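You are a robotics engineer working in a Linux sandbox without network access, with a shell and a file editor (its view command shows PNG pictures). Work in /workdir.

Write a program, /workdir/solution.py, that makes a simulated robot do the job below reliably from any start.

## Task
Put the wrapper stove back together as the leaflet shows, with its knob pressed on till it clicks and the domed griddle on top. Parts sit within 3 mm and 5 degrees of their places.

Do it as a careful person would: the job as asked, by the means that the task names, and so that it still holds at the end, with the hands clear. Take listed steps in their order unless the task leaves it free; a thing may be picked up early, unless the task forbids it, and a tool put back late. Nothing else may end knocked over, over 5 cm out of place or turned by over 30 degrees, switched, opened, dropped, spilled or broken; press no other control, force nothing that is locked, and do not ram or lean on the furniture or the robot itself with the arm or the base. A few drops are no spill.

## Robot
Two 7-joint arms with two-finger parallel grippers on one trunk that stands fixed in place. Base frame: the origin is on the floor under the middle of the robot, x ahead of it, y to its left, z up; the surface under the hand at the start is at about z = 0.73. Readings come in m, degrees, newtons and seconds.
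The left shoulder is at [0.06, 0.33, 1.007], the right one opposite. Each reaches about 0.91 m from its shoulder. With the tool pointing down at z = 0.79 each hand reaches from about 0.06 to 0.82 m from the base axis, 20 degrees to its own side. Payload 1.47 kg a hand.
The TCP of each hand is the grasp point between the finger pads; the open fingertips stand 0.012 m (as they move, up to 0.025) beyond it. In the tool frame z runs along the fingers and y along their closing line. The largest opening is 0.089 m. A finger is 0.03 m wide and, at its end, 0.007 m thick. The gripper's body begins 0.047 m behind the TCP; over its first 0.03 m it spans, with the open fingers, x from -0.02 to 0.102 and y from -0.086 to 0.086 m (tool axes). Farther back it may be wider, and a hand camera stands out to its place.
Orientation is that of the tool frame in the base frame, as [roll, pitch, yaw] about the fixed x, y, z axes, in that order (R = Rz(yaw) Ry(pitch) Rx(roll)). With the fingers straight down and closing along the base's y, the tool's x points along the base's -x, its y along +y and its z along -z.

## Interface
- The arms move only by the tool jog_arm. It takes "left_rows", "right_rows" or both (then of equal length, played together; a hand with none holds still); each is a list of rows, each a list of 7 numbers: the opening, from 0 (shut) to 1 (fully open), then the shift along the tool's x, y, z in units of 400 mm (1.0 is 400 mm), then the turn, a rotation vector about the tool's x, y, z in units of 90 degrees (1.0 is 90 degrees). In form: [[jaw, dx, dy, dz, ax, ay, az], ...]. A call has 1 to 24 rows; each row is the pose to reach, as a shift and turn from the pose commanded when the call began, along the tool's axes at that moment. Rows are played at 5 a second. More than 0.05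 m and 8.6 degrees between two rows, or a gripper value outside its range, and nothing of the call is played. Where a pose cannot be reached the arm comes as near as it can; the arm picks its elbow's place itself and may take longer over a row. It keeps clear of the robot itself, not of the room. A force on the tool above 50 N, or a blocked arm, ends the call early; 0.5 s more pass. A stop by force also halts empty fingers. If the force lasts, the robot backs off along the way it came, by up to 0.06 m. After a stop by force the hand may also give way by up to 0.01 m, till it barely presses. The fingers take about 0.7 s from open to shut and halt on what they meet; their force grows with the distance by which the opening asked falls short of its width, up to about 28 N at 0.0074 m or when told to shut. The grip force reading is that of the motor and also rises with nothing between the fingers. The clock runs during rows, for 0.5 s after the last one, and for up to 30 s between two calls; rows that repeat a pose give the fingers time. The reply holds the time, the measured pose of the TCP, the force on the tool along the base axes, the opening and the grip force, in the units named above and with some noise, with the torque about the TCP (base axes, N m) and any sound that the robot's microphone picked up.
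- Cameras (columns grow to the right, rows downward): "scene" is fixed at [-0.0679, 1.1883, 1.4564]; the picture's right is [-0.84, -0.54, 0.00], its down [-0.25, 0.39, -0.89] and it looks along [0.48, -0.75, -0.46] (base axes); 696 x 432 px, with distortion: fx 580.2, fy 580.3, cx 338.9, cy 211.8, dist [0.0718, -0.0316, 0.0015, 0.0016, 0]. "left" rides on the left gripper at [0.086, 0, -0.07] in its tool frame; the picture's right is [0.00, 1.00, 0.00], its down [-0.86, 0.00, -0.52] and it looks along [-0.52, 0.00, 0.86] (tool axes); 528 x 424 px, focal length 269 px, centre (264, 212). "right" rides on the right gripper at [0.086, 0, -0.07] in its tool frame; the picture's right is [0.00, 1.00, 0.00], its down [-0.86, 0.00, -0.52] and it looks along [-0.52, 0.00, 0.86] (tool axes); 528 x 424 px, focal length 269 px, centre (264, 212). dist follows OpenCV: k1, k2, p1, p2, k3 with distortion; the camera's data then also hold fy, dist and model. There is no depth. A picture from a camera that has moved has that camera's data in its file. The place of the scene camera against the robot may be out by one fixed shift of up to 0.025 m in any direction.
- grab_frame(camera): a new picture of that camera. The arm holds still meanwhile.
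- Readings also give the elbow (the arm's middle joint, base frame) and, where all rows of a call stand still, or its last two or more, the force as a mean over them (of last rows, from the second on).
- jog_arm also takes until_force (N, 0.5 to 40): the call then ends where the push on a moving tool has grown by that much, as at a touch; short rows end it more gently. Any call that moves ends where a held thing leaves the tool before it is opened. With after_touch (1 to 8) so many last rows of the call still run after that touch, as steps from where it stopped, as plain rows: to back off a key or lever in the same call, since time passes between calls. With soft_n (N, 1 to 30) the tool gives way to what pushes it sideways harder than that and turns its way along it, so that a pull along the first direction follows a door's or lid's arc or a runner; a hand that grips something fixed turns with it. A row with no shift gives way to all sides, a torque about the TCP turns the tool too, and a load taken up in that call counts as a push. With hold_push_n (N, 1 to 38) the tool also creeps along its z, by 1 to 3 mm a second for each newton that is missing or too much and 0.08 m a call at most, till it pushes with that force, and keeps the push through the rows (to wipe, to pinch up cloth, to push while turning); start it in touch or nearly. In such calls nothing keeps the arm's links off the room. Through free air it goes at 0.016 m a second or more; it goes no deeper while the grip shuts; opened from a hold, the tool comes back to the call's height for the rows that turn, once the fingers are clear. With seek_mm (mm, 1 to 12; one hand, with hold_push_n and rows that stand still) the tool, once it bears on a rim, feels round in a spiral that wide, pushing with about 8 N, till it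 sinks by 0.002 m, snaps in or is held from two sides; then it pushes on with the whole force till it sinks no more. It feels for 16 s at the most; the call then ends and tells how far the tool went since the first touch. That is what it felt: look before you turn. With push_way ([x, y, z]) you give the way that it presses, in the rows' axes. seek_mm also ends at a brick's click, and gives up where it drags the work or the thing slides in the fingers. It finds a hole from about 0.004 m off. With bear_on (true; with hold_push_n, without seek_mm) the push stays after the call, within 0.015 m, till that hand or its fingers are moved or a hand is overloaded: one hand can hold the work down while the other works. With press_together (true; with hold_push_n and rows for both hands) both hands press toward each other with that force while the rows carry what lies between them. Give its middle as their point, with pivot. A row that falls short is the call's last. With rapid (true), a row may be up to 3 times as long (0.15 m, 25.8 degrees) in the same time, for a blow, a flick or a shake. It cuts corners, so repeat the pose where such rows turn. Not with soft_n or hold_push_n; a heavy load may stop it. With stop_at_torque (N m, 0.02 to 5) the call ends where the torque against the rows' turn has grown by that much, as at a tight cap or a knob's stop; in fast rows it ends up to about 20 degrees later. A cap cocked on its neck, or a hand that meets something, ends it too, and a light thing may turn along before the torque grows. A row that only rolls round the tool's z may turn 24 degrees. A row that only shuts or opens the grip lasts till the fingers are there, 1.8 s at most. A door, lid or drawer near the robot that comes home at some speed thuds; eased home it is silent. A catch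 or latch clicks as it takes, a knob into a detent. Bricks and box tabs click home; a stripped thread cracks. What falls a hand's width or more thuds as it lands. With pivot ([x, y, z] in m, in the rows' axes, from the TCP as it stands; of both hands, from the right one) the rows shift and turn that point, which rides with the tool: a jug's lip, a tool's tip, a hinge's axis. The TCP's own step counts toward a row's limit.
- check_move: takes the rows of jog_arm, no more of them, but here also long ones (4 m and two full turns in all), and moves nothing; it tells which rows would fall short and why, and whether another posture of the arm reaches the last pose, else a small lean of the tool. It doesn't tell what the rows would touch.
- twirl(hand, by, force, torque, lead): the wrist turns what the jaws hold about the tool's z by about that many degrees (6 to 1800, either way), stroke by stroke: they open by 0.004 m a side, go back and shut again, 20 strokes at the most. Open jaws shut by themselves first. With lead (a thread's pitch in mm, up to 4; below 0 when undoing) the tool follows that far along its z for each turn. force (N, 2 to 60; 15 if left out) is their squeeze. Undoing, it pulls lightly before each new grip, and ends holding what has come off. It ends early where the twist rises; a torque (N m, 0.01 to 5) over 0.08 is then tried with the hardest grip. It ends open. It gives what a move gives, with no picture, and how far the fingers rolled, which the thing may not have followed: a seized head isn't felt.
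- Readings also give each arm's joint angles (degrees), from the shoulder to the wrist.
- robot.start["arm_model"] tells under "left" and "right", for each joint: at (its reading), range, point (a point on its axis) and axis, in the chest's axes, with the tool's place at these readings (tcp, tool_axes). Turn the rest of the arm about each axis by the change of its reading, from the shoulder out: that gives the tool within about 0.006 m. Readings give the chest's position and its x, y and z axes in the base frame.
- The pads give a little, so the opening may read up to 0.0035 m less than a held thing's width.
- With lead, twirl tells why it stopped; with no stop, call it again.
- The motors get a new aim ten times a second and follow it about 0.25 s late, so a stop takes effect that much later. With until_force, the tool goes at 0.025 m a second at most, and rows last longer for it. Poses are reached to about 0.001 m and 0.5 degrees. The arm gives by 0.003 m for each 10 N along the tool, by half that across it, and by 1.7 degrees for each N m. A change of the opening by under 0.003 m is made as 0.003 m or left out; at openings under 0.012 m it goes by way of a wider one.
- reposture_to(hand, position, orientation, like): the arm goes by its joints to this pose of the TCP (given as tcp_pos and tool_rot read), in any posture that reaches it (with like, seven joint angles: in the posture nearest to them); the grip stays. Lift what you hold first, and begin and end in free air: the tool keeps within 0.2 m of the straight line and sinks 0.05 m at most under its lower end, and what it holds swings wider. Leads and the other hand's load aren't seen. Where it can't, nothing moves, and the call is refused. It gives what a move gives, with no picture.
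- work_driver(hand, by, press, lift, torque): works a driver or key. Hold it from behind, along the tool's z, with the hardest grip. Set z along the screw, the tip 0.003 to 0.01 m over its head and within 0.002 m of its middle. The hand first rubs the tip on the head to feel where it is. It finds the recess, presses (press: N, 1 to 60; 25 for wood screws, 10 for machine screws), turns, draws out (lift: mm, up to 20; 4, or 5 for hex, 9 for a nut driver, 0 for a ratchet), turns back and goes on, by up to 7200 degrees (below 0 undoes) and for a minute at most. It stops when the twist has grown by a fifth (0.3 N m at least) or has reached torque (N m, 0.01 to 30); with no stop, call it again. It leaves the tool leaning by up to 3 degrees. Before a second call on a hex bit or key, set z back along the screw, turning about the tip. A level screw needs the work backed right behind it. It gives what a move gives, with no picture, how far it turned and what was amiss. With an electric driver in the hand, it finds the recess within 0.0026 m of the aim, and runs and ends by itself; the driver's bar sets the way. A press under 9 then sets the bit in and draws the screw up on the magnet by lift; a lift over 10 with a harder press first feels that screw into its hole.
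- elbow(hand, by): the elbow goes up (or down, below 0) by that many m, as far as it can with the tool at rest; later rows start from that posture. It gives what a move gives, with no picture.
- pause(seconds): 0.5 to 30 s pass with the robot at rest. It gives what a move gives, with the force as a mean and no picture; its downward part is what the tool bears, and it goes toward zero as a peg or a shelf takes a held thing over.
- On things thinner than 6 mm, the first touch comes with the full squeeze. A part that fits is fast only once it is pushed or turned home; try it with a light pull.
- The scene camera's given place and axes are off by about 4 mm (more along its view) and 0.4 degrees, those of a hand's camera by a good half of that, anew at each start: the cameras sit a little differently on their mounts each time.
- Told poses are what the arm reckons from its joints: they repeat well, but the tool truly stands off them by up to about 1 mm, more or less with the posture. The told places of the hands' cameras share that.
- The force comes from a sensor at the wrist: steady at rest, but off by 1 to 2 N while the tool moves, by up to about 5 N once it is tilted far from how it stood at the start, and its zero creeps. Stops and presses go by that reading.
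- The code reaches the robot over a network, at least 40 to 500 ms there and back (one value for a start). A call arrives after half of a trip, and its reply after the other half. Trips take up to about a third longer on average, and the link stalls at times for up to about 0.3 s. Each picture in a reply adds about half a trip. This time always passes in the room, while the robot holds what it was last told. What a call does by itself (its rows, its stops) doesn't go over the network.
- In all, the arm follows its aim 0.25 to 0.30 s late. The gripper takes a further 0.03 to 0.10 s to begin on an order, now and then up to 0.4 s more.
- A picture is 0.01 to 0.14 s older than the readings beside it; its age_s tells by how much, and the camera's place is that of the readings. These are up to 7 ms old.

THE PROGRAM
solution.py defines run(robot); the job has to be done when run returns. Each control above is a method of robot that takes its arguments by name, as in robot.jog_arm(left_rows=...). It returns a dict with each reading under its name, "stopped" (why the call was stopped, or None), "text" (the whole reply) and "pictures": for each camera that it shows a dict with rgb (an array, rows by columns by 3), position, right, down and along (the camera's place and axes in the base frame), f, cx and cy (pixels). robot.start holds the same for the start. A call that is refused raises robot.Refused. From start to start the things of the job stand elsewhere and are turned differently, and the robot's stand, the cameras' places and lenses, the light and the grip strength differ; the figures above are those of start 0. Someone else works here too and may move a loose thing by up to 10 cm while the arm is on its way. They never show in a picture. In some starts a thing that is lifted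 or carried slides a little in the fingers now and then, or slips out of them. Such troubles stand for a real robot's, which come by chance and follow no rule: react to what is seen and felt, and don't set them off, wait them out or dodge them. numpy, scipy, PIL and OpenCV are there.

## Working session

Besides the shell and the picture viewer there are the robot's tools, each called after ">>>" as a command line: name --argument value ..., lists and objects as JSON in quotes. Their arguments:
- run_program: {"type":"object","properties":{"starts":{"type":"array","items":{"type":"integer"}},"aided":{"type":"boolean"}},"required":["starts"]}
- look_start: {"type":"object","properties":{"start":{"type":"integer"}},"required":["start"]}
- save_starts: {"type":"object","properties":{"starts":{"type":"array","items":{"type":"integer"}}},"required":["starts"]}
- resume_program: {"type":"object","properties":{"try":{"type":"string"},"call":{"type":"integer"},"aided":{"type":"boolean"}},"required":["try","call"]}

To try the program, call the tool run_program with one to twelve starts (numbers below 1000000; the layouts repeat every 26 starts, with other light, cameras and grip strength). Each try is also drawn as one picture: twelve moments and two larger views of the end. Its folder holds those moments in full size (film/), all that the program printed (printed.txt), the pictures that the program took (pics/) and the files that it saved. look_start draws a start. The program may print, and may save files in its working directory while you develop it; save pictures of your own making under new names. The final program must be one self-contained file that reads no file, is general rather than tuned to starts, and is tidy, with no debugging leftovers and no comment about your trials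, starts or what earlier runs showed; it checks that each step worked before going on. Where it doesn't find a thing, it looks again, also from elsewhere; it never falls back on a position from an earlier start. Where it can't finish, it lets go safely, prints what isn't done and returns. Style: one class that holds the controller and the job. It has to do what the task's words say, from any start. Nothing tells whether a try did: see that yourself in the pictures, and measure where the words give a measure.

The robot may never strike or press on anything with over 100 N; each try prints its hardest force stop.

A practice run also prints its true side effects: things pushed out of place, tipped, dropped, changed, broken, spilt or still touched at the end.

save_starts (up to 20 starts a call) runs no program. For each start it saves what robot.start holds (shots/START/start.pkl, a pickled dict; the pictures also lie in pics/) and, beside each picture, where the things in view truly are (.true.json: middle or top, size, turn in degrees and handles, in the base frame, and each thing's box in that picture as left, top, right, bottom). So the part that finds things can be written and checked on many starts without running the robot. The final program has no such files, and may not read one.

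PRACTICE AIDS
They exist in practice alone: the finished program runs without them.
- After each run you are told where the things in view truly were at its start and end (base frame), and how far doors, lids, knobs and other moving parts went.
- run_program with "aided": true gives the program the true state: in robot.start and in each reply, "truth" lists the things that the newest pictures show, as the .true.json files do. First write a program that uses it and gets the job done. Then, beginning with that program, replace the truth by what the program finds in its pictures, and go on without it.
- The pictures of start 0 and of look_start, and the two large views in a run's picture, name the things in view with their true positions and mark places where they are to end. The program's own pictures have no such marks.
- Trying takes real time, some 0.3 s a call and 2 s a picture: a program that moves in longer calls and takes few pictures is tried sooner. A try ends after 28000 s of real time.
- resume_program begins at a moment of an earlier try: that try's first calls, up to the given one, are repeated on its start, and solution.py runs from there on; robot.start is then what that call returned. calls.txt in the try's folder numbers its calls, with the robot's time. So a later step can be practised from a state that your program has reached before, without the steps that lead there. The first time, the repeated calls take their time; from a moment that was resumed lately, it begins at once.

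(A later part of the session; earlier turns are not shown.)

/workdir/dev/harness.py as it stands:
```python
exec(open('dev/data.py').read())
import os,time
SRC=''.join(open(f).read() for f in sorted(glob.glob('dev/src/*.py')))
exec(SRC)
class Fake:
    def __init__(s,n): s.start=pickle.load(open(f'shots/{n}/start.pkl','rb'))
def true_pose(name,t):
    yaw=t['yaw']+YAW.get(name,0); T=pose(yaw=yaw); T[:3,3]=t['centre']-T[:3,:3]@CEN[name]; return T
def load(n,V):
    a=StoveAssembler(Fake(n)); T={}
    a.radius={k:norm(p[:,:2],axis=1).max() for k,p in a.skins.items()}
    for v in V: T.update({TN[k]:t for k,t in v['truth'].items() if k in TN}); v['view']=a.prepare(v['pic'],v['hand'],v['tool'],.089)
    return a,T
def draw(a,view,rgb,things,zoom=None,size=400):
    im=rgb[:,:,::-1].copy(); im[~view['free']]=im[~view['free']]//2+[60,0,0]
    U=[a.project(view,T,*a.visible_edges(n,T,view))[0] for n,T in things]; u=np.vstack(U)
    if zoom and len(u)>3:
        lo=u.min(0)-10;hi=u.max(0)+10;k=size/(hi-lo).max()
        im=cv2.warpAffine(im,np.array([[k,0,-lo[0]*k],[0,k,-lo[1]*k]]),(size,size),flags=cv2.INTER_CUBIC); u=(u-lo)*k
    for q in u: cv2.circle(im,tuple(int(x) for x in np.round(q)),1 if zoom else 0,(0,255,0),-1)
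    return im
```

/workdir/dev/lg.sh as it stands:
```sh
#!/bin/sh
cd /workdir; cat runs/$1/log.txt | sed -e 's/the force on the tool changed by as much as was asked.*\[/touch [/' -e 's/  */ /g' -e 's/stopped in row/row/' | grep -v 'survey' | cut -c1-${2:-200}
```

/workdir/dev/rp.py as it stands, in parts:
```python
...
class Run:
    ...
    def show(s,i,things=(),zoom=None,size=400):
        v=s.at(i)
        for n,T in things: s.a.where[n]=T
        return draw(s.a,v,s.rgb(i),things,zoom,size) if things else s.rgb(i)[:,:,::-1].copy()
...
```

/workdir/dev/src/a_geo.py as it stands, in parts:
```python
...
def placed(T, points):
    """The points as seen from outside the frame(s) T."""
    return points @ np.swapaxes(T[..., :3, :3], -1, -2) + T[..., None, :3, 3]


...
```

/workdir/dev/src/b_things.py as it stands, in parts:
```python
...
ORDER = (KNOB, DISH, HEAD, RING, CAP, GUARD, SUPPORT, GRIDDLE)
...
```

```bash
cd /workdir; cat dev/dbg.py dev/rp.py dev/ed.py dev/inj.py; dev/lg.sh 029_start47 | tail -50
```

```text
import pickle, time, traceback
np.set_printoptions(precision=1, suppress=True, linewidth=200)
TN={'gas knob':'knob','drip dish':'drip dish','burner head':'burner head','brass flame ring':'brass ring','burner cap':'burner cap','red wind guard':'wind guard','pan support':'pan support','domed wrapper griddle':'griddle','stove body':'stove body'}
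CEN={'knob':(0,0,.010),'drip dish':(0,0,.008),'burner head':(-.0075,0,.023),'brass ring':(0,0,.0055),'burner cap':(0,0,.008),'wind guard':(0,0,.018),'pan support':(0,0,.039),'griddle':(.0525,0,.014),'stove body':(-.010,0,.05)}
YAW={'burner head':90,'stove body':90,'pan support':0,'griddle':0}
def pit(T): return -np.degrees(np.arctan2(T[2,0],-T[2,2]))
class Spy:
    def __init__(s, r): s.r = r; s.start = r.start; s.Refused = r.Refused; s.n = 0; s.truth = {}; s.log = open('log.txt', 'w')
    def __getattr__(s, k):
        def f(**kw):
            s.n += 1; o = getattr(s.r, k)(**kw)
            if k == 'grab_frame': s.truth = {TN[t['name']]: t for t in o.get('truth', []) if t['name'] in TN}
            h = [l for l in o['text'].split('\n') if l.startswith('heard')]
            if h or o.get('stopped'): print('      call', s.n, (o.get('stopped') or '')[:150], h, file=s.log)
            return o
        return f
class Dbg(StoveAssembler):
    def __init__(s, robot):
        super().__init__(Spy(robot)); s.rec = []; s.ev = []
    def P(s, *a): print(f"[{s.robot.n} t{s.state['t']:.0f} p{len(s.rec)-1}]", *a, file=s.robot.log, flush=True)
    def err(s, name, T):
        t = s.robot.truth.get(name)
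        if t is None: return np.full(5, np.nan)
        e = (T[:3, :3] @ CEN[name] + T[:3, 3] - t['centre']) * 1e3; per = 180 if name == SUPPORT else 360
        return np.r_[e, tilt(T) - t['tilt'], (heading(T) - t['yaw'] - YAW[name] + per / 2) % per - per / 2 if name in YAW else 0]
    def prepare(s, picture, hand, tool, opening):
        v = super().prepare(picture, hand, tool, opening); v['id'] = len(s.rec); s.lastv = v
        s.rec.append(dict(pic={**picture, 'rgb': cv2.imencode('.png', picture['rgb'])[1]}, hand=hand, tool=tool, opening=opening, truth=dict(s.robot.truth), where=dict(s.where), mount=dict(s.mount), call=s.robot.n)); return v
    def survey(s, names, views=()):
        super().survey(names, views); s.P('survey', {n: s.where[n][:3, 3].round(3).tolist() if n in s.where else None for n in names}, 'stove', s.err(STOVE, s.where[STOVE]))
    def still_there(s, name, view):
        last = s.where[name]; ok = super().still_there(name, view); T = s.where[name]
        s.ev.append(('see', name, view['id'], ok, last, T, [v['id'] for v in s.views[name]]))
        s.P('  see', name, view['hand'], ok, f'sc {s.edge_score(name, T, [view]):.2f} col {s.colour_score(name, T, [view]):.2f} tilt {tilt(T):.0f} z {T[2,3]*1e3:.1f} err', s.err(name, T)); return ok
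    def seek(s, name, views, middle, reach):
        ok = super().seek(name, views, middle, reach)
        if len(views) < 3 or not ok: s.P('  seek', name, ok, s.err(name, s.where[name]) if ok else '')
        return ok
    def seated(s, name):
        ok = super().seated(name); e = inv(s.seats(name)[0]) @ s.where[name]; t = s.robot.truth.get(name)
        if norm(e[:3, 3]) < .05:
            tr = ''
            if t and STOVE in s.robot.truth:
                Z = pose(*np.add(s.robot.truth[STOVE]['centre'][:2], [.01, 0]), BOARD_TOP) @ inv(s.where[STOVE]) @ s.seats(name)[0]
                tr = ('TRUE off', -s.err(name, Z))
            s.P('  seated', name, ok, e[:3, 3] * 1e3, f'tilt {tilt(e):.1f} yaw {heading(e):.1f}', *tr)
        return ok
    def carry(s, name, hand, grip, goal, *j):
        s.P('CARRY', name, hand, f'yaw {heading(s.where[name] @ grip):.0f}>{heading(goal @ grip):.0f} pitch {pit(s.where[name] @ grip):.0f}>{pit(goal @ grip):.0f}', (s.where[name][:3, 3] * 1e3).round(), '>', (goal[:3, 3] * 1e3).round()); super().carry(name, hand, grip, goal, *j)
    def drag(s, hand, grip, path):
        s.P('DRAG', hand, f'{heading(path[0]):.0f}>{heading(path[-1]):.0f}', (path[-1] - path[0])[:2, 3] * 1e3, f'pitch {180 - tilt(grip):.0f}'); super().drag(hand, grip, path)
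    def follow_stove(s):
        last = s.where[STOVE]; super().follow_stove(); s.P('  follow', (s.where[STOVE] - last)[:2, 3] * 1e3, s.err(STOVE, s.where[STOVE]))
    def measure(s, name, hand, grip, doubt):
        try: g, shift = super().measure(name, hand, grip, doubt)
        except RuntimeError:
            s.ev.append(('held', name, len(s.rec) - 1, False, grip, None, None)); s.P('  held?', name, s.err(name, s.where[name])); raise
        d = untwist(inv(g) @ grip); T = s.where[name]; S = shift @ s.where[STOVE]
        s.ev.append(('held', name, len(s.rec) - 1, True, grip, T, S))
        s.P('  held', name, 'slide', d[:3] * 1e3, np.degrees(d[3:]), f'sc {s.edge_score(name, T, [s.lastv]):.2f}/{s.edge_score(STOVE, S, [s.lastv]):.2f} err', s.err(name, T), 'stove', s.err(STOVE, S), 'rel', (s.err(name, T) - s.err(STOVE, S))[:2]); return g, shift
    def lower(s, hand, goal, force, beyond=0.003):
        g = super().lower(hand, goal, force, beyond); s.P(f'  lower gap {g*1e3:.1f} xy', (s.tool(hand) - goal)[:2, 3] * 1e3, 'F', s.state[hand + '_contact_force'], 'w', s.state[hand + '_grip_width']); return g
    def let_go(s):
        if s.robot.truth: s.final = dict(s.robot.truth)
        s.P('LETGO', traceback.format_exc().strip().split('\n')[-1]); super().let_go()
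def run(robot):
    s = Dbg(robot)
    try: s.assemble()
    finally:
        s.P('END', time.process_time()); pickle.dump((s.rec, s.ev), open('rec.pkl', 'wb'))
def _press(s, hand, seat):
    j = s.jog; L = []
    def jog(h, m, **o):
        r = j(h, m, **o); L.append(f"{(s.tool(h) - seat)[2, 3] * 1e3:.1f}:{s.state[h + '_contact_force'][2]:.0f}" + '*' * ('snap' in s.state['text'])); return r
    s.jog = jog
    try: ok = StoveAssembler.press(s, hand, seat)
    finally: del s.jog
    s.P('  press', ok, ' '.join(L), s.state[hand + '_contact_force']); return ok
Dbg.press = _press
_grasp = StoveAssembler.grasp
def _g(s, name, *a):
    _grasp(s, name, *a); s.t_grasp = s.state['t']
Dbg.grasp = _g
_lg = Dbg.let_go
def _l(s):
    if s.held and not s.holds(s.held[1]):
        name, hand, grip, origin = s.held; T = s.tool(hand) @ inv(grip); s.dropped = name
        s.P('DROP', name, s.state[hand + '_grip_width'], f"after {s.state['t'] - s.t_grasp:.1f}s moved", ((T - origin)[:3, 3] * 1e3).round(), 'at', ((inv(s.where[STOVE]) @ T)[:3, 3] * 1e3).round())
    _lg(s)
Dbg.let_go = _l
_tk = StoveAssembler.take
def _t(s, hand):
    v = _tk(s, hand); name = getattr(s, 'dropped', None)
    if name in s.robot.truth:
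        t = s.robot.truth[name]; s.dropped = None; s.ev.append(('drop', name, v['id']))
        s.P('LANDED', name, (placed(inv(s.where[STOVE]), np.array([t['centre']]))[0] * 1e3).round(), 'tilt', t['tilt'])
    return v
Dbg.take = _t
exec(open('dev/harness.py').read())
class Run:
    def __init__(s,d):
        s.rec,s.ev=pickle.load(open(f'runs/{d}/rec.pkl','rb')); s.a=StoveAssembler(Fake(0)); s.cache={}; s.d=d
    def view(s,i):
        r=s.rec[i]; a=s.a
        m=s.rec[max(i,10) if len(s.rec)>10 else -1]['mount']; a.mount=dict(m)
        if i not in s.cache:
            if len(s.cache)>12: s.cache.pop(next(iter(s.cache)))
            s.cache[i]=a.prepare({**r['pic'],'rgb':s.rgb(i)},r['hand'],r['tool'],r['opening'])
        return s.cache[i]
    def rgb(s,i): return cv2.imdecode(s.rec[i]['pic']['rgb'],1)
    def at(s,i):
        v=s.view(i); s.a.where=dict(s.rec[i]['where']); return v
    def show(s,i,things=(),zoom=None,size=400):
        v=s.at(i)
        for n,T in things: s.a.where[n]=T
        return draw(s.a,v,s.rgb(i),things,zoom,size) if things else s.rgb(i)[:,:,::-1].copy()
def zoom(R,i,name,T=None,size=390,gam=.6,dots=True):
    v=R.at(i); T=true_pose(name,R.rec[i]['truth'][name]) if T is None else T; R.a.where[name]=T
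    u=R.a.pixels(v,placed(inv(R.a.camera(v))@T,R.a.skins[name])).clip(0,[528,424]); lo=u.min(0)-6;hi=u.max(0)+6;k=size/(hi-lo).max()
    im=cv2.warpAffine(R.rgb(i)[:,:,::-1],np.array([[k,0,-lo[0]*k],[0,k,-lo[1]*k]]),(size,size),flags=cv2.INTER_CUBIC)
    im=(255*(im/255.)**gam).astype(np.uint8)
    if dots:
        for q in (R.a.project(v,T,*R.a.visible_edges(name,T,v))[0]-lo)*k: cv2.circle(im,tuple(int(x) for x in np.round(q)),1,(0,255,0),-1)
    return im
def slim(v): return {k:x for k,x in v.items() if k not in('rgb','hsv','fine','coarse')}
def lean_pose(a,name,t):
    T=true_pose(name,t)
    if t['tilt']<3: return T
    board=a.where[FURNITURE]; place=(inv(board)@pose(*t['centre']))[:3,3]-BOARD_MIDDLE; side=(np.abs(place[:2])-BOARD_HALF).argmax()
    hinge=np.cross([0,0,1],board[:3,side])*np.sign(place[side]); T=twist([0,0,0,*hinge*np.radians(t['tilt'])])@pose(yaw=heading(T)); T[:3,3]=t['centre']-T[:3,:3]@CEN[name]; return T
import glob
def sub(a,b,count=1):
    hits=[f for f in sorted(glob.glob('/workdir/dev/src/*.py')) if a in open(f).read()]
    assert len(hits)==1,(hits,a)
    s=open(hits[0]).read(); assert s.count(a)==count,(s.count(a),a); open(hits[0],'w').write(s.replace(a,b))
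def method(name,text):
    import re
    hits=[f for f in sorted(glob.glob('/workdir/dev/src/*.py')) if f'    def {name}(' in open(f).read()]
    assert len(hits)==1,(hits,name)
    s=open(hits[0]).read(); i=s.index(f'    def {name}(')
    if s[:i].endswith('    @staticmethod\n'): i-=len('    @staticmethod\n')
    m=re.search(r'\n\n(    def |    @static|    # ---|\ndef )',s[i+10:]); j=i+10+m.start()+1 if m else len(s)
    open(hits[0],'w').write(s[:i]+text+s[j:] if text else s[:i]+s[j+1:])
_jog = StoveAssembler.jog
def _j(s, hand, moves, **o):
    if not hasattr(s, 'rng'): s.rng = np.random.default_rng(int(abs(s.robot.start['left_tcp_pos'][0] * 1e4) + s.robot.start['pictures']['left']['rgb'].sum() % 100000)); s.due = {}
    if s.held and not o and s.opening[hand] == 0 and s.held[0] in INJECT:
        name = s.held[0]; due = s.due.setdefault(name, s.state['t'] + s.rng.uniform(2, 13)); k = int(max(0, (due - s.state['t']) / 0.2))
        if k < len(moves):
            s.due[name] = np.inf; INJ = (list(moves) + [moves[-1]] * 3)[:min(k + 3, 24)]; scale = np.repeat([0.4, np.pi / 2], 3)
            rows = [[0.0 if i < k else min(1, (s.width + 12) / 89), *(untwist(m) / scale).tolist()] for i, m in enumerate(INJ)]
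            s.state = s.robot.jog_arm(**{hand + '_rows': rows}); s.held, h = None, s.held; s.set_opening(hand, 0); s.held = h
            raise RuntimeError('injected')
    return _jog(s, hand, moves, **o)
def _j2(s, hand, moves, **o):
    if s.held and np.isinf(getattr(s, 'due', {}).get(s.held[0], 0)): return _jog(s, hand, moves, **o)
    return _j(s, hand, moves, **o)
Dbg.jog = _j2
INJECT = ORDER
[294 t738 p68] DROP pan support 0.0 after 16.2s moved [-112. -365. 117.] at [ 1. -1. 118.]
[294 t738 p68] LETGO RuntimeError: injected
[302 t755 p69] LANDED pan support [ -0. -0. 105.] tilt 0
[302 t755 p69] see pan support right False sc 0.16 col 0.27 tilt 0 z 856.0 err [ 1. -1.2 52. 0. 0.1]
[302 t755 p69] seek pan support True [ 0.1 -1.4 -0.1 0. 0.1]
[304 t787 p70] see pan support right True sc 0.71 col 0.51 tilt 0 z 803.9 err [ 0.4 -0.9 -0.1 0. 0.1]
[306 t793 p71] see pan support right True sc 0.69 col 0.62 tilt 0 z 804.0 err [ 0.1 -0.8 -0. 0. 0. ]
[306 t793 p71] seated pan support True [-0.9 0. -0. ] tilt 0.0 yaw -0.1 TRUE off [-0. -0. -0. -0. 0.]
[308 t804 p72] see griddle right True sc 0.62 col 0.97 tilt 0 z 737.9 err [-76.2 -51.9 -0.1 0. 124.1]
[311 t810 p73] see griddle right True sc 0.65 col 0.84 tilt 0 z 737.8 err [-76.6 -45.1 -0.2 0. 116.7]
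[311 t810 p73] CARRY griddle right yaw -91>-180 pitch -0>0 [ 584. -608. 738.] > [ 588. -163. 872.]
[315 t821 p74] see griddle right False sc 0.26 col 0.85 tilt 0 z 737.8 err [-76.6 -45.1 -0.2 0. 116.7]
[315 t821 p74] LETGO RuntimeError: the griddle has been moved
[319 t828 p75] see griddle right True sc 0.60 col 0.92 tilt 0 z 737.8 err [-76.6 -49.5 -0.2 0. 121.4]
[321 t832 p76] see griddle right True sc 0.66 col 0.88 tilt 0 z 737.8 err [-76.6 -44.2 -0.2 0. 115.6]
[324 t839 p77] follow [0. 0.] [0.2 0.1 0. 0. 0.1]
[324 t839 p77] CARRY griddle right yaw -92>-180 pitch -0>0 [ 584. -608. 738.] > [ 588. -163. 872.]
[327 t847 p78] see griddle right False sc 0.21 col 0.83 tilt 0 z 737.8 err [-76.6 -44.2 -0.2 0. 115.6]
[327 t847 p78] LETGO RuntimeError: the griddle has been moved
[331 t854 p79] see griddle right True sc 0.61 col 0.93 tilt 0 z 737.8 err [-76.3 -49.5 -0.2 0. 121.4]
[334 t860 p80] see griddle right True sc 0.67 col 0.87 tilt 0 z 737.9 err [-76.7 -43.9 -0.1 0. 115.5]
[336 t866 p81] follow [0. 0.] [0.2 0.1 0. 0. 0.1]
[336 t866 p81] CARRY griddle right yaw -93>-180 pitch -0>0 [ 584. -608. 738.] > [ 588. -163. 872.]
[339 t873 p82] see griddle right False sc 0.17 col 0.82 tilt 0 z 737.9 err [-76.7 -43.9 -0.1 0. 115.5]
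[339 t873 p82] LETGO RuntimeError: the griddle has been moved
[343 t880 p83] see griddle right True sc 0.61 col 0.93 tilt 0 z 737.8 err [-76.4 -49.5 -0.2 0. 121.5]
[345 t885 p84] see griddle right True sc 0.52 col 0.95 tilt 0 z 737.8 err [-76.4 -50.3 -0.2 0. 122.4]
[347 t891 p85] follow [0. 0.] [0.2 0.1 0. 0. 0.1]
[347 t891 p85] CARRY griddle right yaw -86>-180 pitch -0>0 [ 584. -608. 738.] > [ 588. -163. 872.]
[350 t898 p86] see griddle right False sc 0.25 col 0.98 tilt 0 z 737.8 err [-76.4 -50.3 -0.2 0. 122.4]
[350 t898 p86] LETGO RuntimeError: the griddle has been moved
[354 t905 p87] see griddle right True sc 0.62 col 0.93 tilt 0 z 737.9 err [-75.9 -49.5 -0.1 0. 121.7]
[356 t910 p88] see griddle right True sc 0.53 col 0.95 tilt 0 z 737.9 err [-76.1 -50.2 -0.1 0. 122.7]
[358 t915 p89] follow [0. 0.] [0.2 0.1 0. 0. 0.1]
[358 t915 p89] CARRY griddle right yaw -85>-180 pitch -0>0 [ 584. -608. 738.] > [ 588. -163. 872.]
[361 t923 p90] see griddle right False sc 0.27 col 0.99 tilt 0 z 737.9 err [-76.1 -50.2 -0.1 0. 122.7]
[361 t923 p90] LETGO RuntimeError: the griddle has been moved
[365 t930 p91] see griddle right True sc 0.62 col 0.91 tilt 0 z 737.8 err [-76.2 -49.5 -0.2 0. 121.5]
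[368 t936 p92] see griddle right True sc 0.55 col 0.96 tilt 0 z 737.8 err [-76.2 -50.4 -0.2 0. 122.8]
[370 t942 p93] follow [0. 0.] [0.2 0.1 0. 0. 0.1]
[370 t942 p93] CARRY griddle right yaw -85>-180 pitch 8>8 [ 584. -608. 738.] > [ 588. -163. 872.]
[373 t949 p94] see griddle right False sc 0.27 col 0.99 tilt 0 z 737.8 err [-76.2 -50.4 -0.2 0. 122.8]
[373 t949 p94] LETGO RuntimeError: the griddle has been moved
[377 t956 p95] see griddle right True sc 0.63 col 0.92 tilt 0 z 737.9 err [-76.2 -49.6 -0.1 0. 121.4]
[379 t961 p96] see griddle right True sc 0.54 col 0.95 tilt 0 z 737.8 err [-76.2 -50.6 -0.2 0. 122.8]
[381 t966 p97] follow [0. 0.] [0.2 0.1 0. 0. 0.1]
[381 t966 p97] CARRY griddle right yaw -85>-180 pitch -8>-8 [ 584. -608. 738.] > [ 588. -163. 872.]
[384 t974 p98] see griddle right False sc 0.26 col 0.96 tilt 0 z 737.8 err [-76.2 -50.6 -0.2 0. 122.8]
[384 t974 p98] LETGO NoneType: None
[388 t983 p98] END 488.700195522
```

```bash
cd /workdir; cat dev/harness.py; grep survey runs/029_start47/log.txt | cut -c1-600; cat > dev/v1.py <<'E'
import sys
exec(open('dev/rp.py').read())
R=Run(sys.argv[1]); name=sys.argv[2]
ims=[]
for i in map(int,sys.argv[3:]):
    r=R.rec[i]; th=[(name,r['where'][name])] if name in r['where'] else []
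    im=R.show(i,th); cv2.putText(im,str(i),(5,20),0,.7,(0,255,255),2); ims.append(cv2.resize(im,(528,424)))
while len(ims)%3: ims.append(0*ims[0])
cv2.imwrite('o.png',np.vstack([np.hstack(ims[k:k+3]) for k in range(0,len(ims),3)]))
E
timeout 200 python3 dev/v1.py 029_start47 griddle 7 8 72 73 74 75
```

```text
exec(open('dev/data.py').read())
import os,time
SRC=''.join(open(f).read() for f in sorted(glob.glob('dev/src/*.py')))
exec(SRC)
class Fake:
    def __init__(s,n): s.start=pickle.load(open(f'shots/{n}/start.pkl','rb'))
def true_pose(name,t):
    yaw=t['yaw']+YAW.get(name,0); T=pose(yaw=yaw); T[:3,3]=t['centre']-T[:3,:3]@CEN[name]; return T
def load(n,V):
    a=StoveAssembler(Fake(n)); T={}
    a.radius={k:norm(p[:,:2],axis=1).max() for k,p in a.skins.items()}
    for v in V: T.update({TN[k]:t for k,t in v['truth'].items() if k in TN}); v['view']=a.prepare(v['pic'],v['hand'],v['tool'],.089)
    return a,T
def draw(a,view,rgb,things,zoom=None,size=400):
    im=rgb[:,:,::-1].copy(); im[~view['free']]=im[~view['free']]//2+[60,0,0]
    U=[a.project(view,T,*a.visible_edges(n,T,view))[0] for n,T in things]; u=np.vstack(U)
    if zoom and len(u)>3:
        lo=u.min(0)-10;hi=u.max(0)+10;k=size/(hi-lo).max()
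        im=cv2.warpAffine(im,np.array([[k,0,-lo[0]*k],[0,k,-lo[1]*k]]),(size,size),flags=cv2.INTER_CUBIC); u=(u-lo)*k
    for q in u: cv2.circle(im,tuple(int(x) for x in np.round(q)),1 if zoom else 0,(0,255,0),-1)
    return im
[28 t73 p8] survey {'knob': [0.408, -0.458, 0.738], 'drip dish': [0.454, 0.043, 0.738], 'burner head': [0.591, -0.33, 0.738], 'brass ring': [0.382, -0.337, 0.738], 'burner cap': [0.385, -0.185, 0.738], 'wind guard': [0.415, 0.268, 0.738], 'pan support': [0.701, 0.201, 0.738], 'griddle': [0.585, -0.608, 0.738]} stove [0.2 0.1 0.  0.  0.1]
```

View /workdir/o.png

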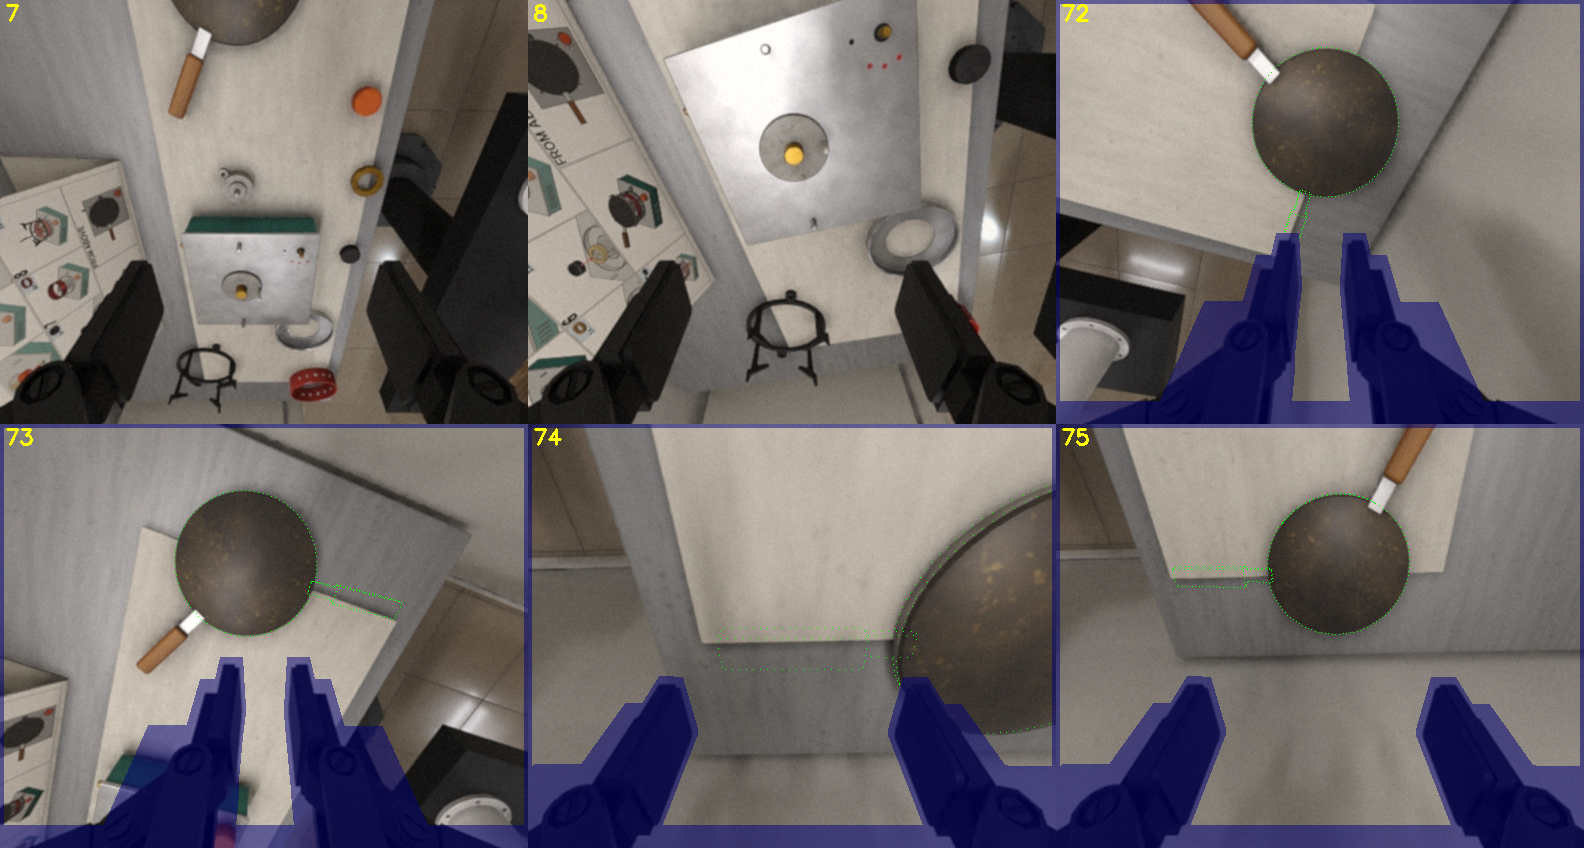

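```bash
cd /workdir; for n in 49 51 52; do echo == $n; dev/lg.sh 029_start$n 150 | grep -E "DROP|LANDED|LETGO R|seek|held\?|see .* False" | grep -v 'held thing left' | tail -22; done
```

```text
== 49
[314 t751 p71] LETGO RuntimeError: injected
[318 t758 p72] LANDED pan support [ 42. 151. 81.] tilt 29
[318 t758 p72] see pan support left False sc 0.07 col 0.10 tilt 0 z 821.5 err [-15. -54.7 41.5 -29. -6.8]
[318 t758 p72] seek pan support False 
[338 t837 p80] seek pan support False 
[364 t931 p88] seek pan support False 
[390 t1029 p96] seek pan support False 
[416 t1130 p104] seek pan support False 
[442 t1227 p112] seek pan support False 
[442 t1227 p112] LETGO RuntimeError: the pan support is not to be found
[470 t1328 p120] seek pan support False 
[496 t1424 p128] seek pan support False 
[522 t1523 p136] seek pan support False 
[547 t1621 p144] seek pan support False 
[573 t1718 p152] seek pan support False 
[599 t1815 p160] seek pan support False 
[599 t1815 p160] LETGO RuntimeError: the pan support is not to be found
[677 t2079 p179] DROP griddle 0.0 after 9.9s moved [-24. 197. 154.] at [ 32. -253. 152.]
[677 t2079 p179] LETGO RuntimeError: injected
[681 t2085 p180] LANDED griddle [ 41. -236. 42.] tilt 12
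[681 t2085 p180] see griddle right False sc 0.24 col 0.68 tilt 0 z 738.0 err [ -9.6 35.6 -28. -12. -0.3]
[681 t2085 p180] seek griddle True [-1.1 0.9 -3.4 -1.6 0.6]
== 51
[196 t442 p45] LANDED brass ring [ -36. -176. 5.] tilt 0
[209 t470 p48] DROP brass ring 0.0 after 3.2s moved [-0. -0. 23.] at [ -36. -177. 23.]
[209 t470 p48] LETGO RuntimeError: injected
[213 t475 p49] LANDED brass ring [ -36. -176. 5.] tilt 0
[280 t616 p64] DROP wind guard 0.0 after 13.4s moved [ 180. -390. 93.] at [ 0. 0. 93.]
[280 t616 p64] LETGO RuntimeError: injected
[285 t624 p65] LANDED wind guard [ 1. -0. 88.] tilt 0
[300 t665 p69] DROP pan support 0.0 after 4.0s moved [ -4. -29. 135.] at [ 65. 364. 135.]
[304 t671 p70] LANDED pan support [ 62. 416. 39.] tilt 0
[304 t671 p70] see pan support left False sc 0.00 col 0.12 tilt 0 z 738.0 err [ 2.8 -52.9 0. 0. 2.3]
[304 t671 p70] seek pan support True [ 0.4 0.1 -0. 0. 0.2]
[319 t726 p74] DROP pan support 0.0 after 3.4s moved [ 1. 1. 27.] at [ 64. 417. 27.]
[319 t726 p74] LETGO RuntimeError: injected
[323 t732 p75] LANDED pan support [ 69. 397. 39.] tilt 0
[384 t894 p88] DROP griddle 0.0 after 11.6s moved [ 29. 225. 155.] at [ -17. -143. 156.]
[384 t894 p88] LETGO RuntimeError: injected
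[388 t900 p89] LANDED griddle [ -52. -203. 46.] tilt 23
[390 t904 p90] see griddle right False sc 0.21 col 0.97 tilt 0 z 738.0 err [ 1.5 6.5 -32. -23. 2.6]
[390 t904 p90] seek griddle False 
[415 t991 p98] seek griddle False 
[441 t1081 p106] seek griddle False 
[469 t1206 p115] LETGO RuntimeError: the griddle is not to be found
== 52
[760 t2258 p205] seek pan support False 
[760 t2258 p205] LETGO RuntimeError: the pan support is not to be found
[788 t2354 p213] seek pan support False 
[814 t2444 p221] seek pan support False 
[840 t2537 p229] seek pan support False 
[866 t2627 p237] seek pan support False 
[892 t2718 p245] seek pan support False 
[918 t2808 p253] seek pan support False 
[918 t2808 p253] LETGO RuntimeError: the pan support is not to be found
[946 t2901 p261] seek pan support False 
[972 t2992 p269] seek pan support False 
[998 t3083 p277] seek pan support False 
[1024 t3174 p285] seek pan support False 
[1050 t3264 p293] seek pan support False 
[1076 t3354 p301] seek pan support False 
[1076 t3354 p301] LETGO RuntimeError: the pan support is not to be found
[1104 t3449 p309] seek pan support False 
[1130 t3538 p317] seek pan support False 
[1156 t3630 p325] seek pan support False 
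[1182 t3719 p333] seek pan support False 
[1208 t3810 p341] seek pan support False 
[1234 t3898 p349] seek pan support False 
```

```bash
cd /workdir; ls runs | sed 's/_start.*//' | uniq -c | tr '\n' ' '; du -sh runs; grep -h DROP runs/01[0-9]_*/log.txt runs/02[0-4]_*/log.txt | cut -d']' -f2- | cut -c1-110 | head -60
```

```text
      1 002       1 004       1 005       1 006       1 007       1 008       2 009      12 010       1 011       1 012       1 013       1 014       1 015       4 016       6 017       1 018       6 019       1 020       1 021      12 022      12 023       1 024       1 025       1 026       2 027       2 028       8 029 3.3G	runs
 DROP drip dish after 4.6s moved [ 17. -26. 112.] at [-116.  182.  113.]
 DROP pan support after 6.1s moved [ -30. -159.  135.] at [ 44. 219. 135.]
 DROP burner head after 2.3s moved [ 0.  0. 46.] at [  72. -185.   46.]
 DROP pan support after 4.9s moved [ -16. -112.  134.] at [ 40. 300. 134.]
 DROP wind guard after 5.7s moved [  81. -175.  136.] at [-97. 207. 136.]
 DROP pan support after 39.4s moved [-130. -335.   96.] at [-1. -1. 96.]
 DROP burner head after 5.0s moved [-31.  13. 112.] at [  60. -154.  112.]
```

```bash
cd /workdir; grep LANDED runs/0*/log.txt | grep -v 'tilt [0-4]$' | sed -e 's/runs.//' -e 's/.log.txt:/ /' -e 's/  */ /g' | cut -c1-120
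```

```text
027_start5 [170 t413 p31] LANDED burner head [-121. -271. 14.] tilt 133
029_start47 [128 t304 p29] LANDED burner head [ -6. -21. 104.] tilt 28
029_start47 [247 t594 p57] LANDED wind guard [-18. 51. 112.] tilt 28
029_start48 [324 t710 p70] LANDED pan support [ 12. 3. 121.] tilt 12
029_start49 [184 t454 p40] LANDED brass ring [-92. 1. 80.] tilt 19
029_start49 [318 t758 p72] LANDED pan support [ 42. 151. 81.] tilt 29
029_start49 [681 t2085 p180] LANDED griddle [ 41. -236. 42.] tilt 12
029_start50 [152 t356 p34] LANDED burner head [-131. -153. 31.] tilt 90
029_start50 [280 t739 p66] LANDED burner cap [-31. -73. 84.] tilt 35
029_start51 [152 t343 p34] LANDED burner head [ 28. -91. 96.] tilt 14
029_start51 [388 t900 p89] LANDED griddle [ -52. -203. 46.] tilt 23
029_start52 [140 t313 p29] LANDED burner head [ -27. -156. 31.] tilt 90
029_start52 [318 t729 p69] LANDED pan support [ 47. 195. 69.] tilt 25
029_start53 [284 t676 p67] LANDED wind guard [-55. 144. 57.] tilt 45
```

```bash
cd /workdir; cat > dev/t14.py <<'E'
# collect pictures that show a tumbled part near the picture's middle
exec(open('dev/rp.py').read())
cases=[]
for d in sorted(os.listdir('runs')):
    if d<'022' or not os.path.exists(f'runs/{d}/rec.pkl'): continue
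    R=Run(d); seen={}
    held={e[2] for e in R.ev if e[0]=='held'}
    for i,r in enumerate(R.rec):
        if i in held or i<9: continue
        for n,t in r['truth'].items():
            if n not in ORDER: continue
            tl=t['tilt']; 
            if tl<10 or (tl>170): continue
            c=np.array(t['centre']); key=(n,tuple((c*200).round()),round(tl/5))
            cam=r['tool']@r['mount'][r['hand']]; q=placed(inv(cam),c[None])[0]; uv=q[:2]/q[2]*269+[264,212]
            if 60<uv[0]<468 and 40<uv[1]<250 and q[2]>.15: seen.setdefault(key,[]).append((i,round(norm(q),2)))
    for k,L in seen.items():
        t=R.rec[L[0][0]]['truth'][k[0]]
        print(d,k[0],t['tilt'],np.round(t['centre'],3),L[:7],len(L))
        cases.append((d,k[0],[i for i,_ in L]))
    del R
pickle.dump(cases,open('dev/tumb.pkl','wb'))
E
(ulimit -v 3500000; timeout 500 python3 dev/t14.py | sed 's/np.float64//g' | cut -c1-170)
```

```text
022_start17 knob 21 [ 0.4 -0.3  0.7] [(9, (0.2)), (10, (0.19)), (11, (0.16))] 3
023_start18 burner cap 20 [ 0.4 -0.1  0.7] [(10, (0.25)), (13, (0.29)), (14, (0.32)), (25, (0.37)), (33, (0.19)), (34, (0.19)), (35, (0.16))] 7
023_start43 knob 21 [ 0.4 -0.3  0.7] [(9, (0.2)), (10, (0.19)), (11, (0.16))] 3
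023_start44 burner cap 20 [ 0.4 -0.1  0.7] [(10, (0.25)), (13, (0.32)), (14, (0.3)), (25, (0.37)), (31, (0.39)), (33, (0.19)), (34, (0.19))] 8
023_start46 burner cap 25 [ 0.5 -0.3  0.7] [(10, (0.22)), (11, (0.19)), (12, (0.22)), (13, (0.24)), (14, (0.24)), (19, (0.37)), (38, (0.19))] 9
027_start4 knob 90 [ 0.5 -0.4  0.8] [(18, (0.19)), (19, (0.19)), (20, (0.15))] 3
027_start4 burner head 90 [ 0.5 -0.3  0.8] [(31, (0.24)), (34, (0.23)), (43, (0.21)), (44, (0.21)), (45, (0.17))] 5
027_start4 knob 90 [ 0.5 -0.5  0.8] [(37, (0.19)), (38, (0.19)), (39, (0.15))] 3
027_start5 brass ring 90 [0.4 0.  0.8] [(15, (0.2)), (16, (0.2)), (17, (0.17))] 3
027_start5 knob 90 [0.5 0.2 0.8] [(22, (0.2)), (23, (0.19)), (24, (0.16))] 3
027_start5 brass ring 90 [0.4 0.  0.8] [(23, (0.25)), (27, (0.2)), (33, (0.18)), (34, (0.2)), (35, (0.2))] 5
027_start5 burner head 133 [ 0.5 -0.4  0.8] [(31, (0.23))] 1
027_start5 brass ring 90 [0.5 0.1 0.8] [(42, (0.2)), (44, (0.18)), (46, (0.23)), (52, (0.41)), (54, (0.39)), (55, (0.42))] 6
027_start5 knob 90 [0.4 0.1 0.8] [(42, (0.19)), (43, (0.19)), (44, (0.15))] 3
027_start5 burner head 133 [ 0.5 -0.4  0.8] [(48, (0.24)), (49, (0.4)), (50, (0.46)), (52, (0.48)), (56, (0.52)), (58, (0.4)), (59, (0.42))] 7
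028_start6 brass ring 90 [ 0.4 -0.2  0.8] [(15, (0.2)), (16, (0.2))] 2
028_start6 brass ring 90 [ 0.4 -0.2  0.8] [(29, (0.2)), (30, (0.2))] 2
028_start9 burner cap 90 [ 0.5 -0.3  0.8] [(13, (0.2)), (14, (0.19)), (15, (0.16))] 3
028_start9 burner cap 90 [ 0.5 -0.3  0.8] [(27, (0.19)), (28, (0.19)), (29, (0.16))] 3
029_start47 burner head 28 [ 0.6 -0.2  0.8] [(29, (0.22)), (30, (0.2)), (31, (0.21)), (32, (0.28)), (33, (0.18))] 5
029_start47 wind guard 28 [ 0.6 -0.1  0.8] [(57, (0.25)), (58, (0.23)), (59, (0.23)), (60, (0.27)), (61, (0.18))] 5
029_start48 pan support 12 [ 0.7 -0.1  0.9] [(70, (0.29)), (71, (0.25)), (72, (0.25)), (73, (0.25)), (74, (0.19))] 5
029_start49 brass ring 19 [ 0.5 -0.1  0.8] [(40, (0.22)), (41, (0.2)), (42, (0.2)), (43, (0.31)), (44, (0.16))] 5
029_start49 pan support 29 [0.7 0.1 0.8] [(72, (0.3)), (75, (0.37)), (77, (0.3)), (81, (0.37)), (83, (0.38)), (85, (0.3)), (89, (0.36))] 46
029_start49 griddle 12 [ 0.7 -0.3  0.8] [(180, (0.3)), (181, (0.32)), (182, (0.33)), (184, (0.19))] 4
029_start50 burner head 90 [ 0.5 -0.2  0.8] [(34, (0.29)), (35, (0.21)), (36, (0.21)), (37, (0.4))] 4
029_start50 burner head 90 [ 0.5 -0.2  0.8] [(39, (0.22)), (40, (0.33)), (41, (0.21)), (42, (0.21)), (43, (0.4))] 5
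029_start50 burner cap 35 [ 0.6 -0.1  0.8] [(66, (0.23)), (67, (0.19)), (68, (0.19)), (69, (0.31))] 4
029_start51 burner head 14 [ 0.7 -0.1  0.8] [(34, (0.21)), (35, (0.2)), (36, (0.2)), (37, (0.29)), (38, (0.16))] 5
029_start51 griddle 23 [ 0.6 -0.2  0.8] [(89, (0.3)), (90, (0.31)), (94, (0.42)), (96, (0.37)), (97, (0.39)), (102, (0.43)), (103, (0.39))] 17
029_start52 burner head 90 [ 0.6 -0.1  0.8] [(29, (0.27)), (30, (0.2)), (31, (0.2)), (32, (0.38))] 4
029_start52 pan support 25 [0.7 0.2 0.8] [(69, (0.33)), (71, (0.39)), (72, (0.39)), (77, (0.44)), (80, (0.38)), (82, (0.37)), (87, (0.36))] 108
029_start53 knob 22 [ 0.5 -0.2  0.7] [(9, (0.19)), (10, (0.19)), (11, (0.16))] 3
029_start53 wind guard 45 [0.6 0.  0.8] [(67, (0.23)), (70, (0.38)), (75, (0.38)), (76, (0.23)), (77, (0.23)), (78, (0.36)), (79, (0.17))] 7
```

```bash
cd /workdir; cat > dev/v2.py <<'E'
import sys
exec(open('dev/rp.py').read())
ims=[];R=None
for s in sys.argv[1:]:
    d,i=s.split(':'); i=int(i)
    if R is None or R.d!=d: R=Run(d)
    im=R.show(i); cv2.putText(im,s,(5,20),0,.6,(0,255,255),2); ims.append(cv2.resize(im,(396,318)))
while len(ims)%4: ims.append(0*ims[0])
cv2.imwrite('o.png',np.vstack([np.hstack(ims[k:k+4]) for k in range(0,len(ims),4)]))
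E
timeout 300 python3 dev/v2.py 029_start49:72 029_start49:75 029_start52:69 029_start52:71 029_start51:89 029_start51:90 029_start53:67 029_start47:57 027_start5:31 027_start5:48 029_start48:70 029_start47:29
```

```text
(no output)
```

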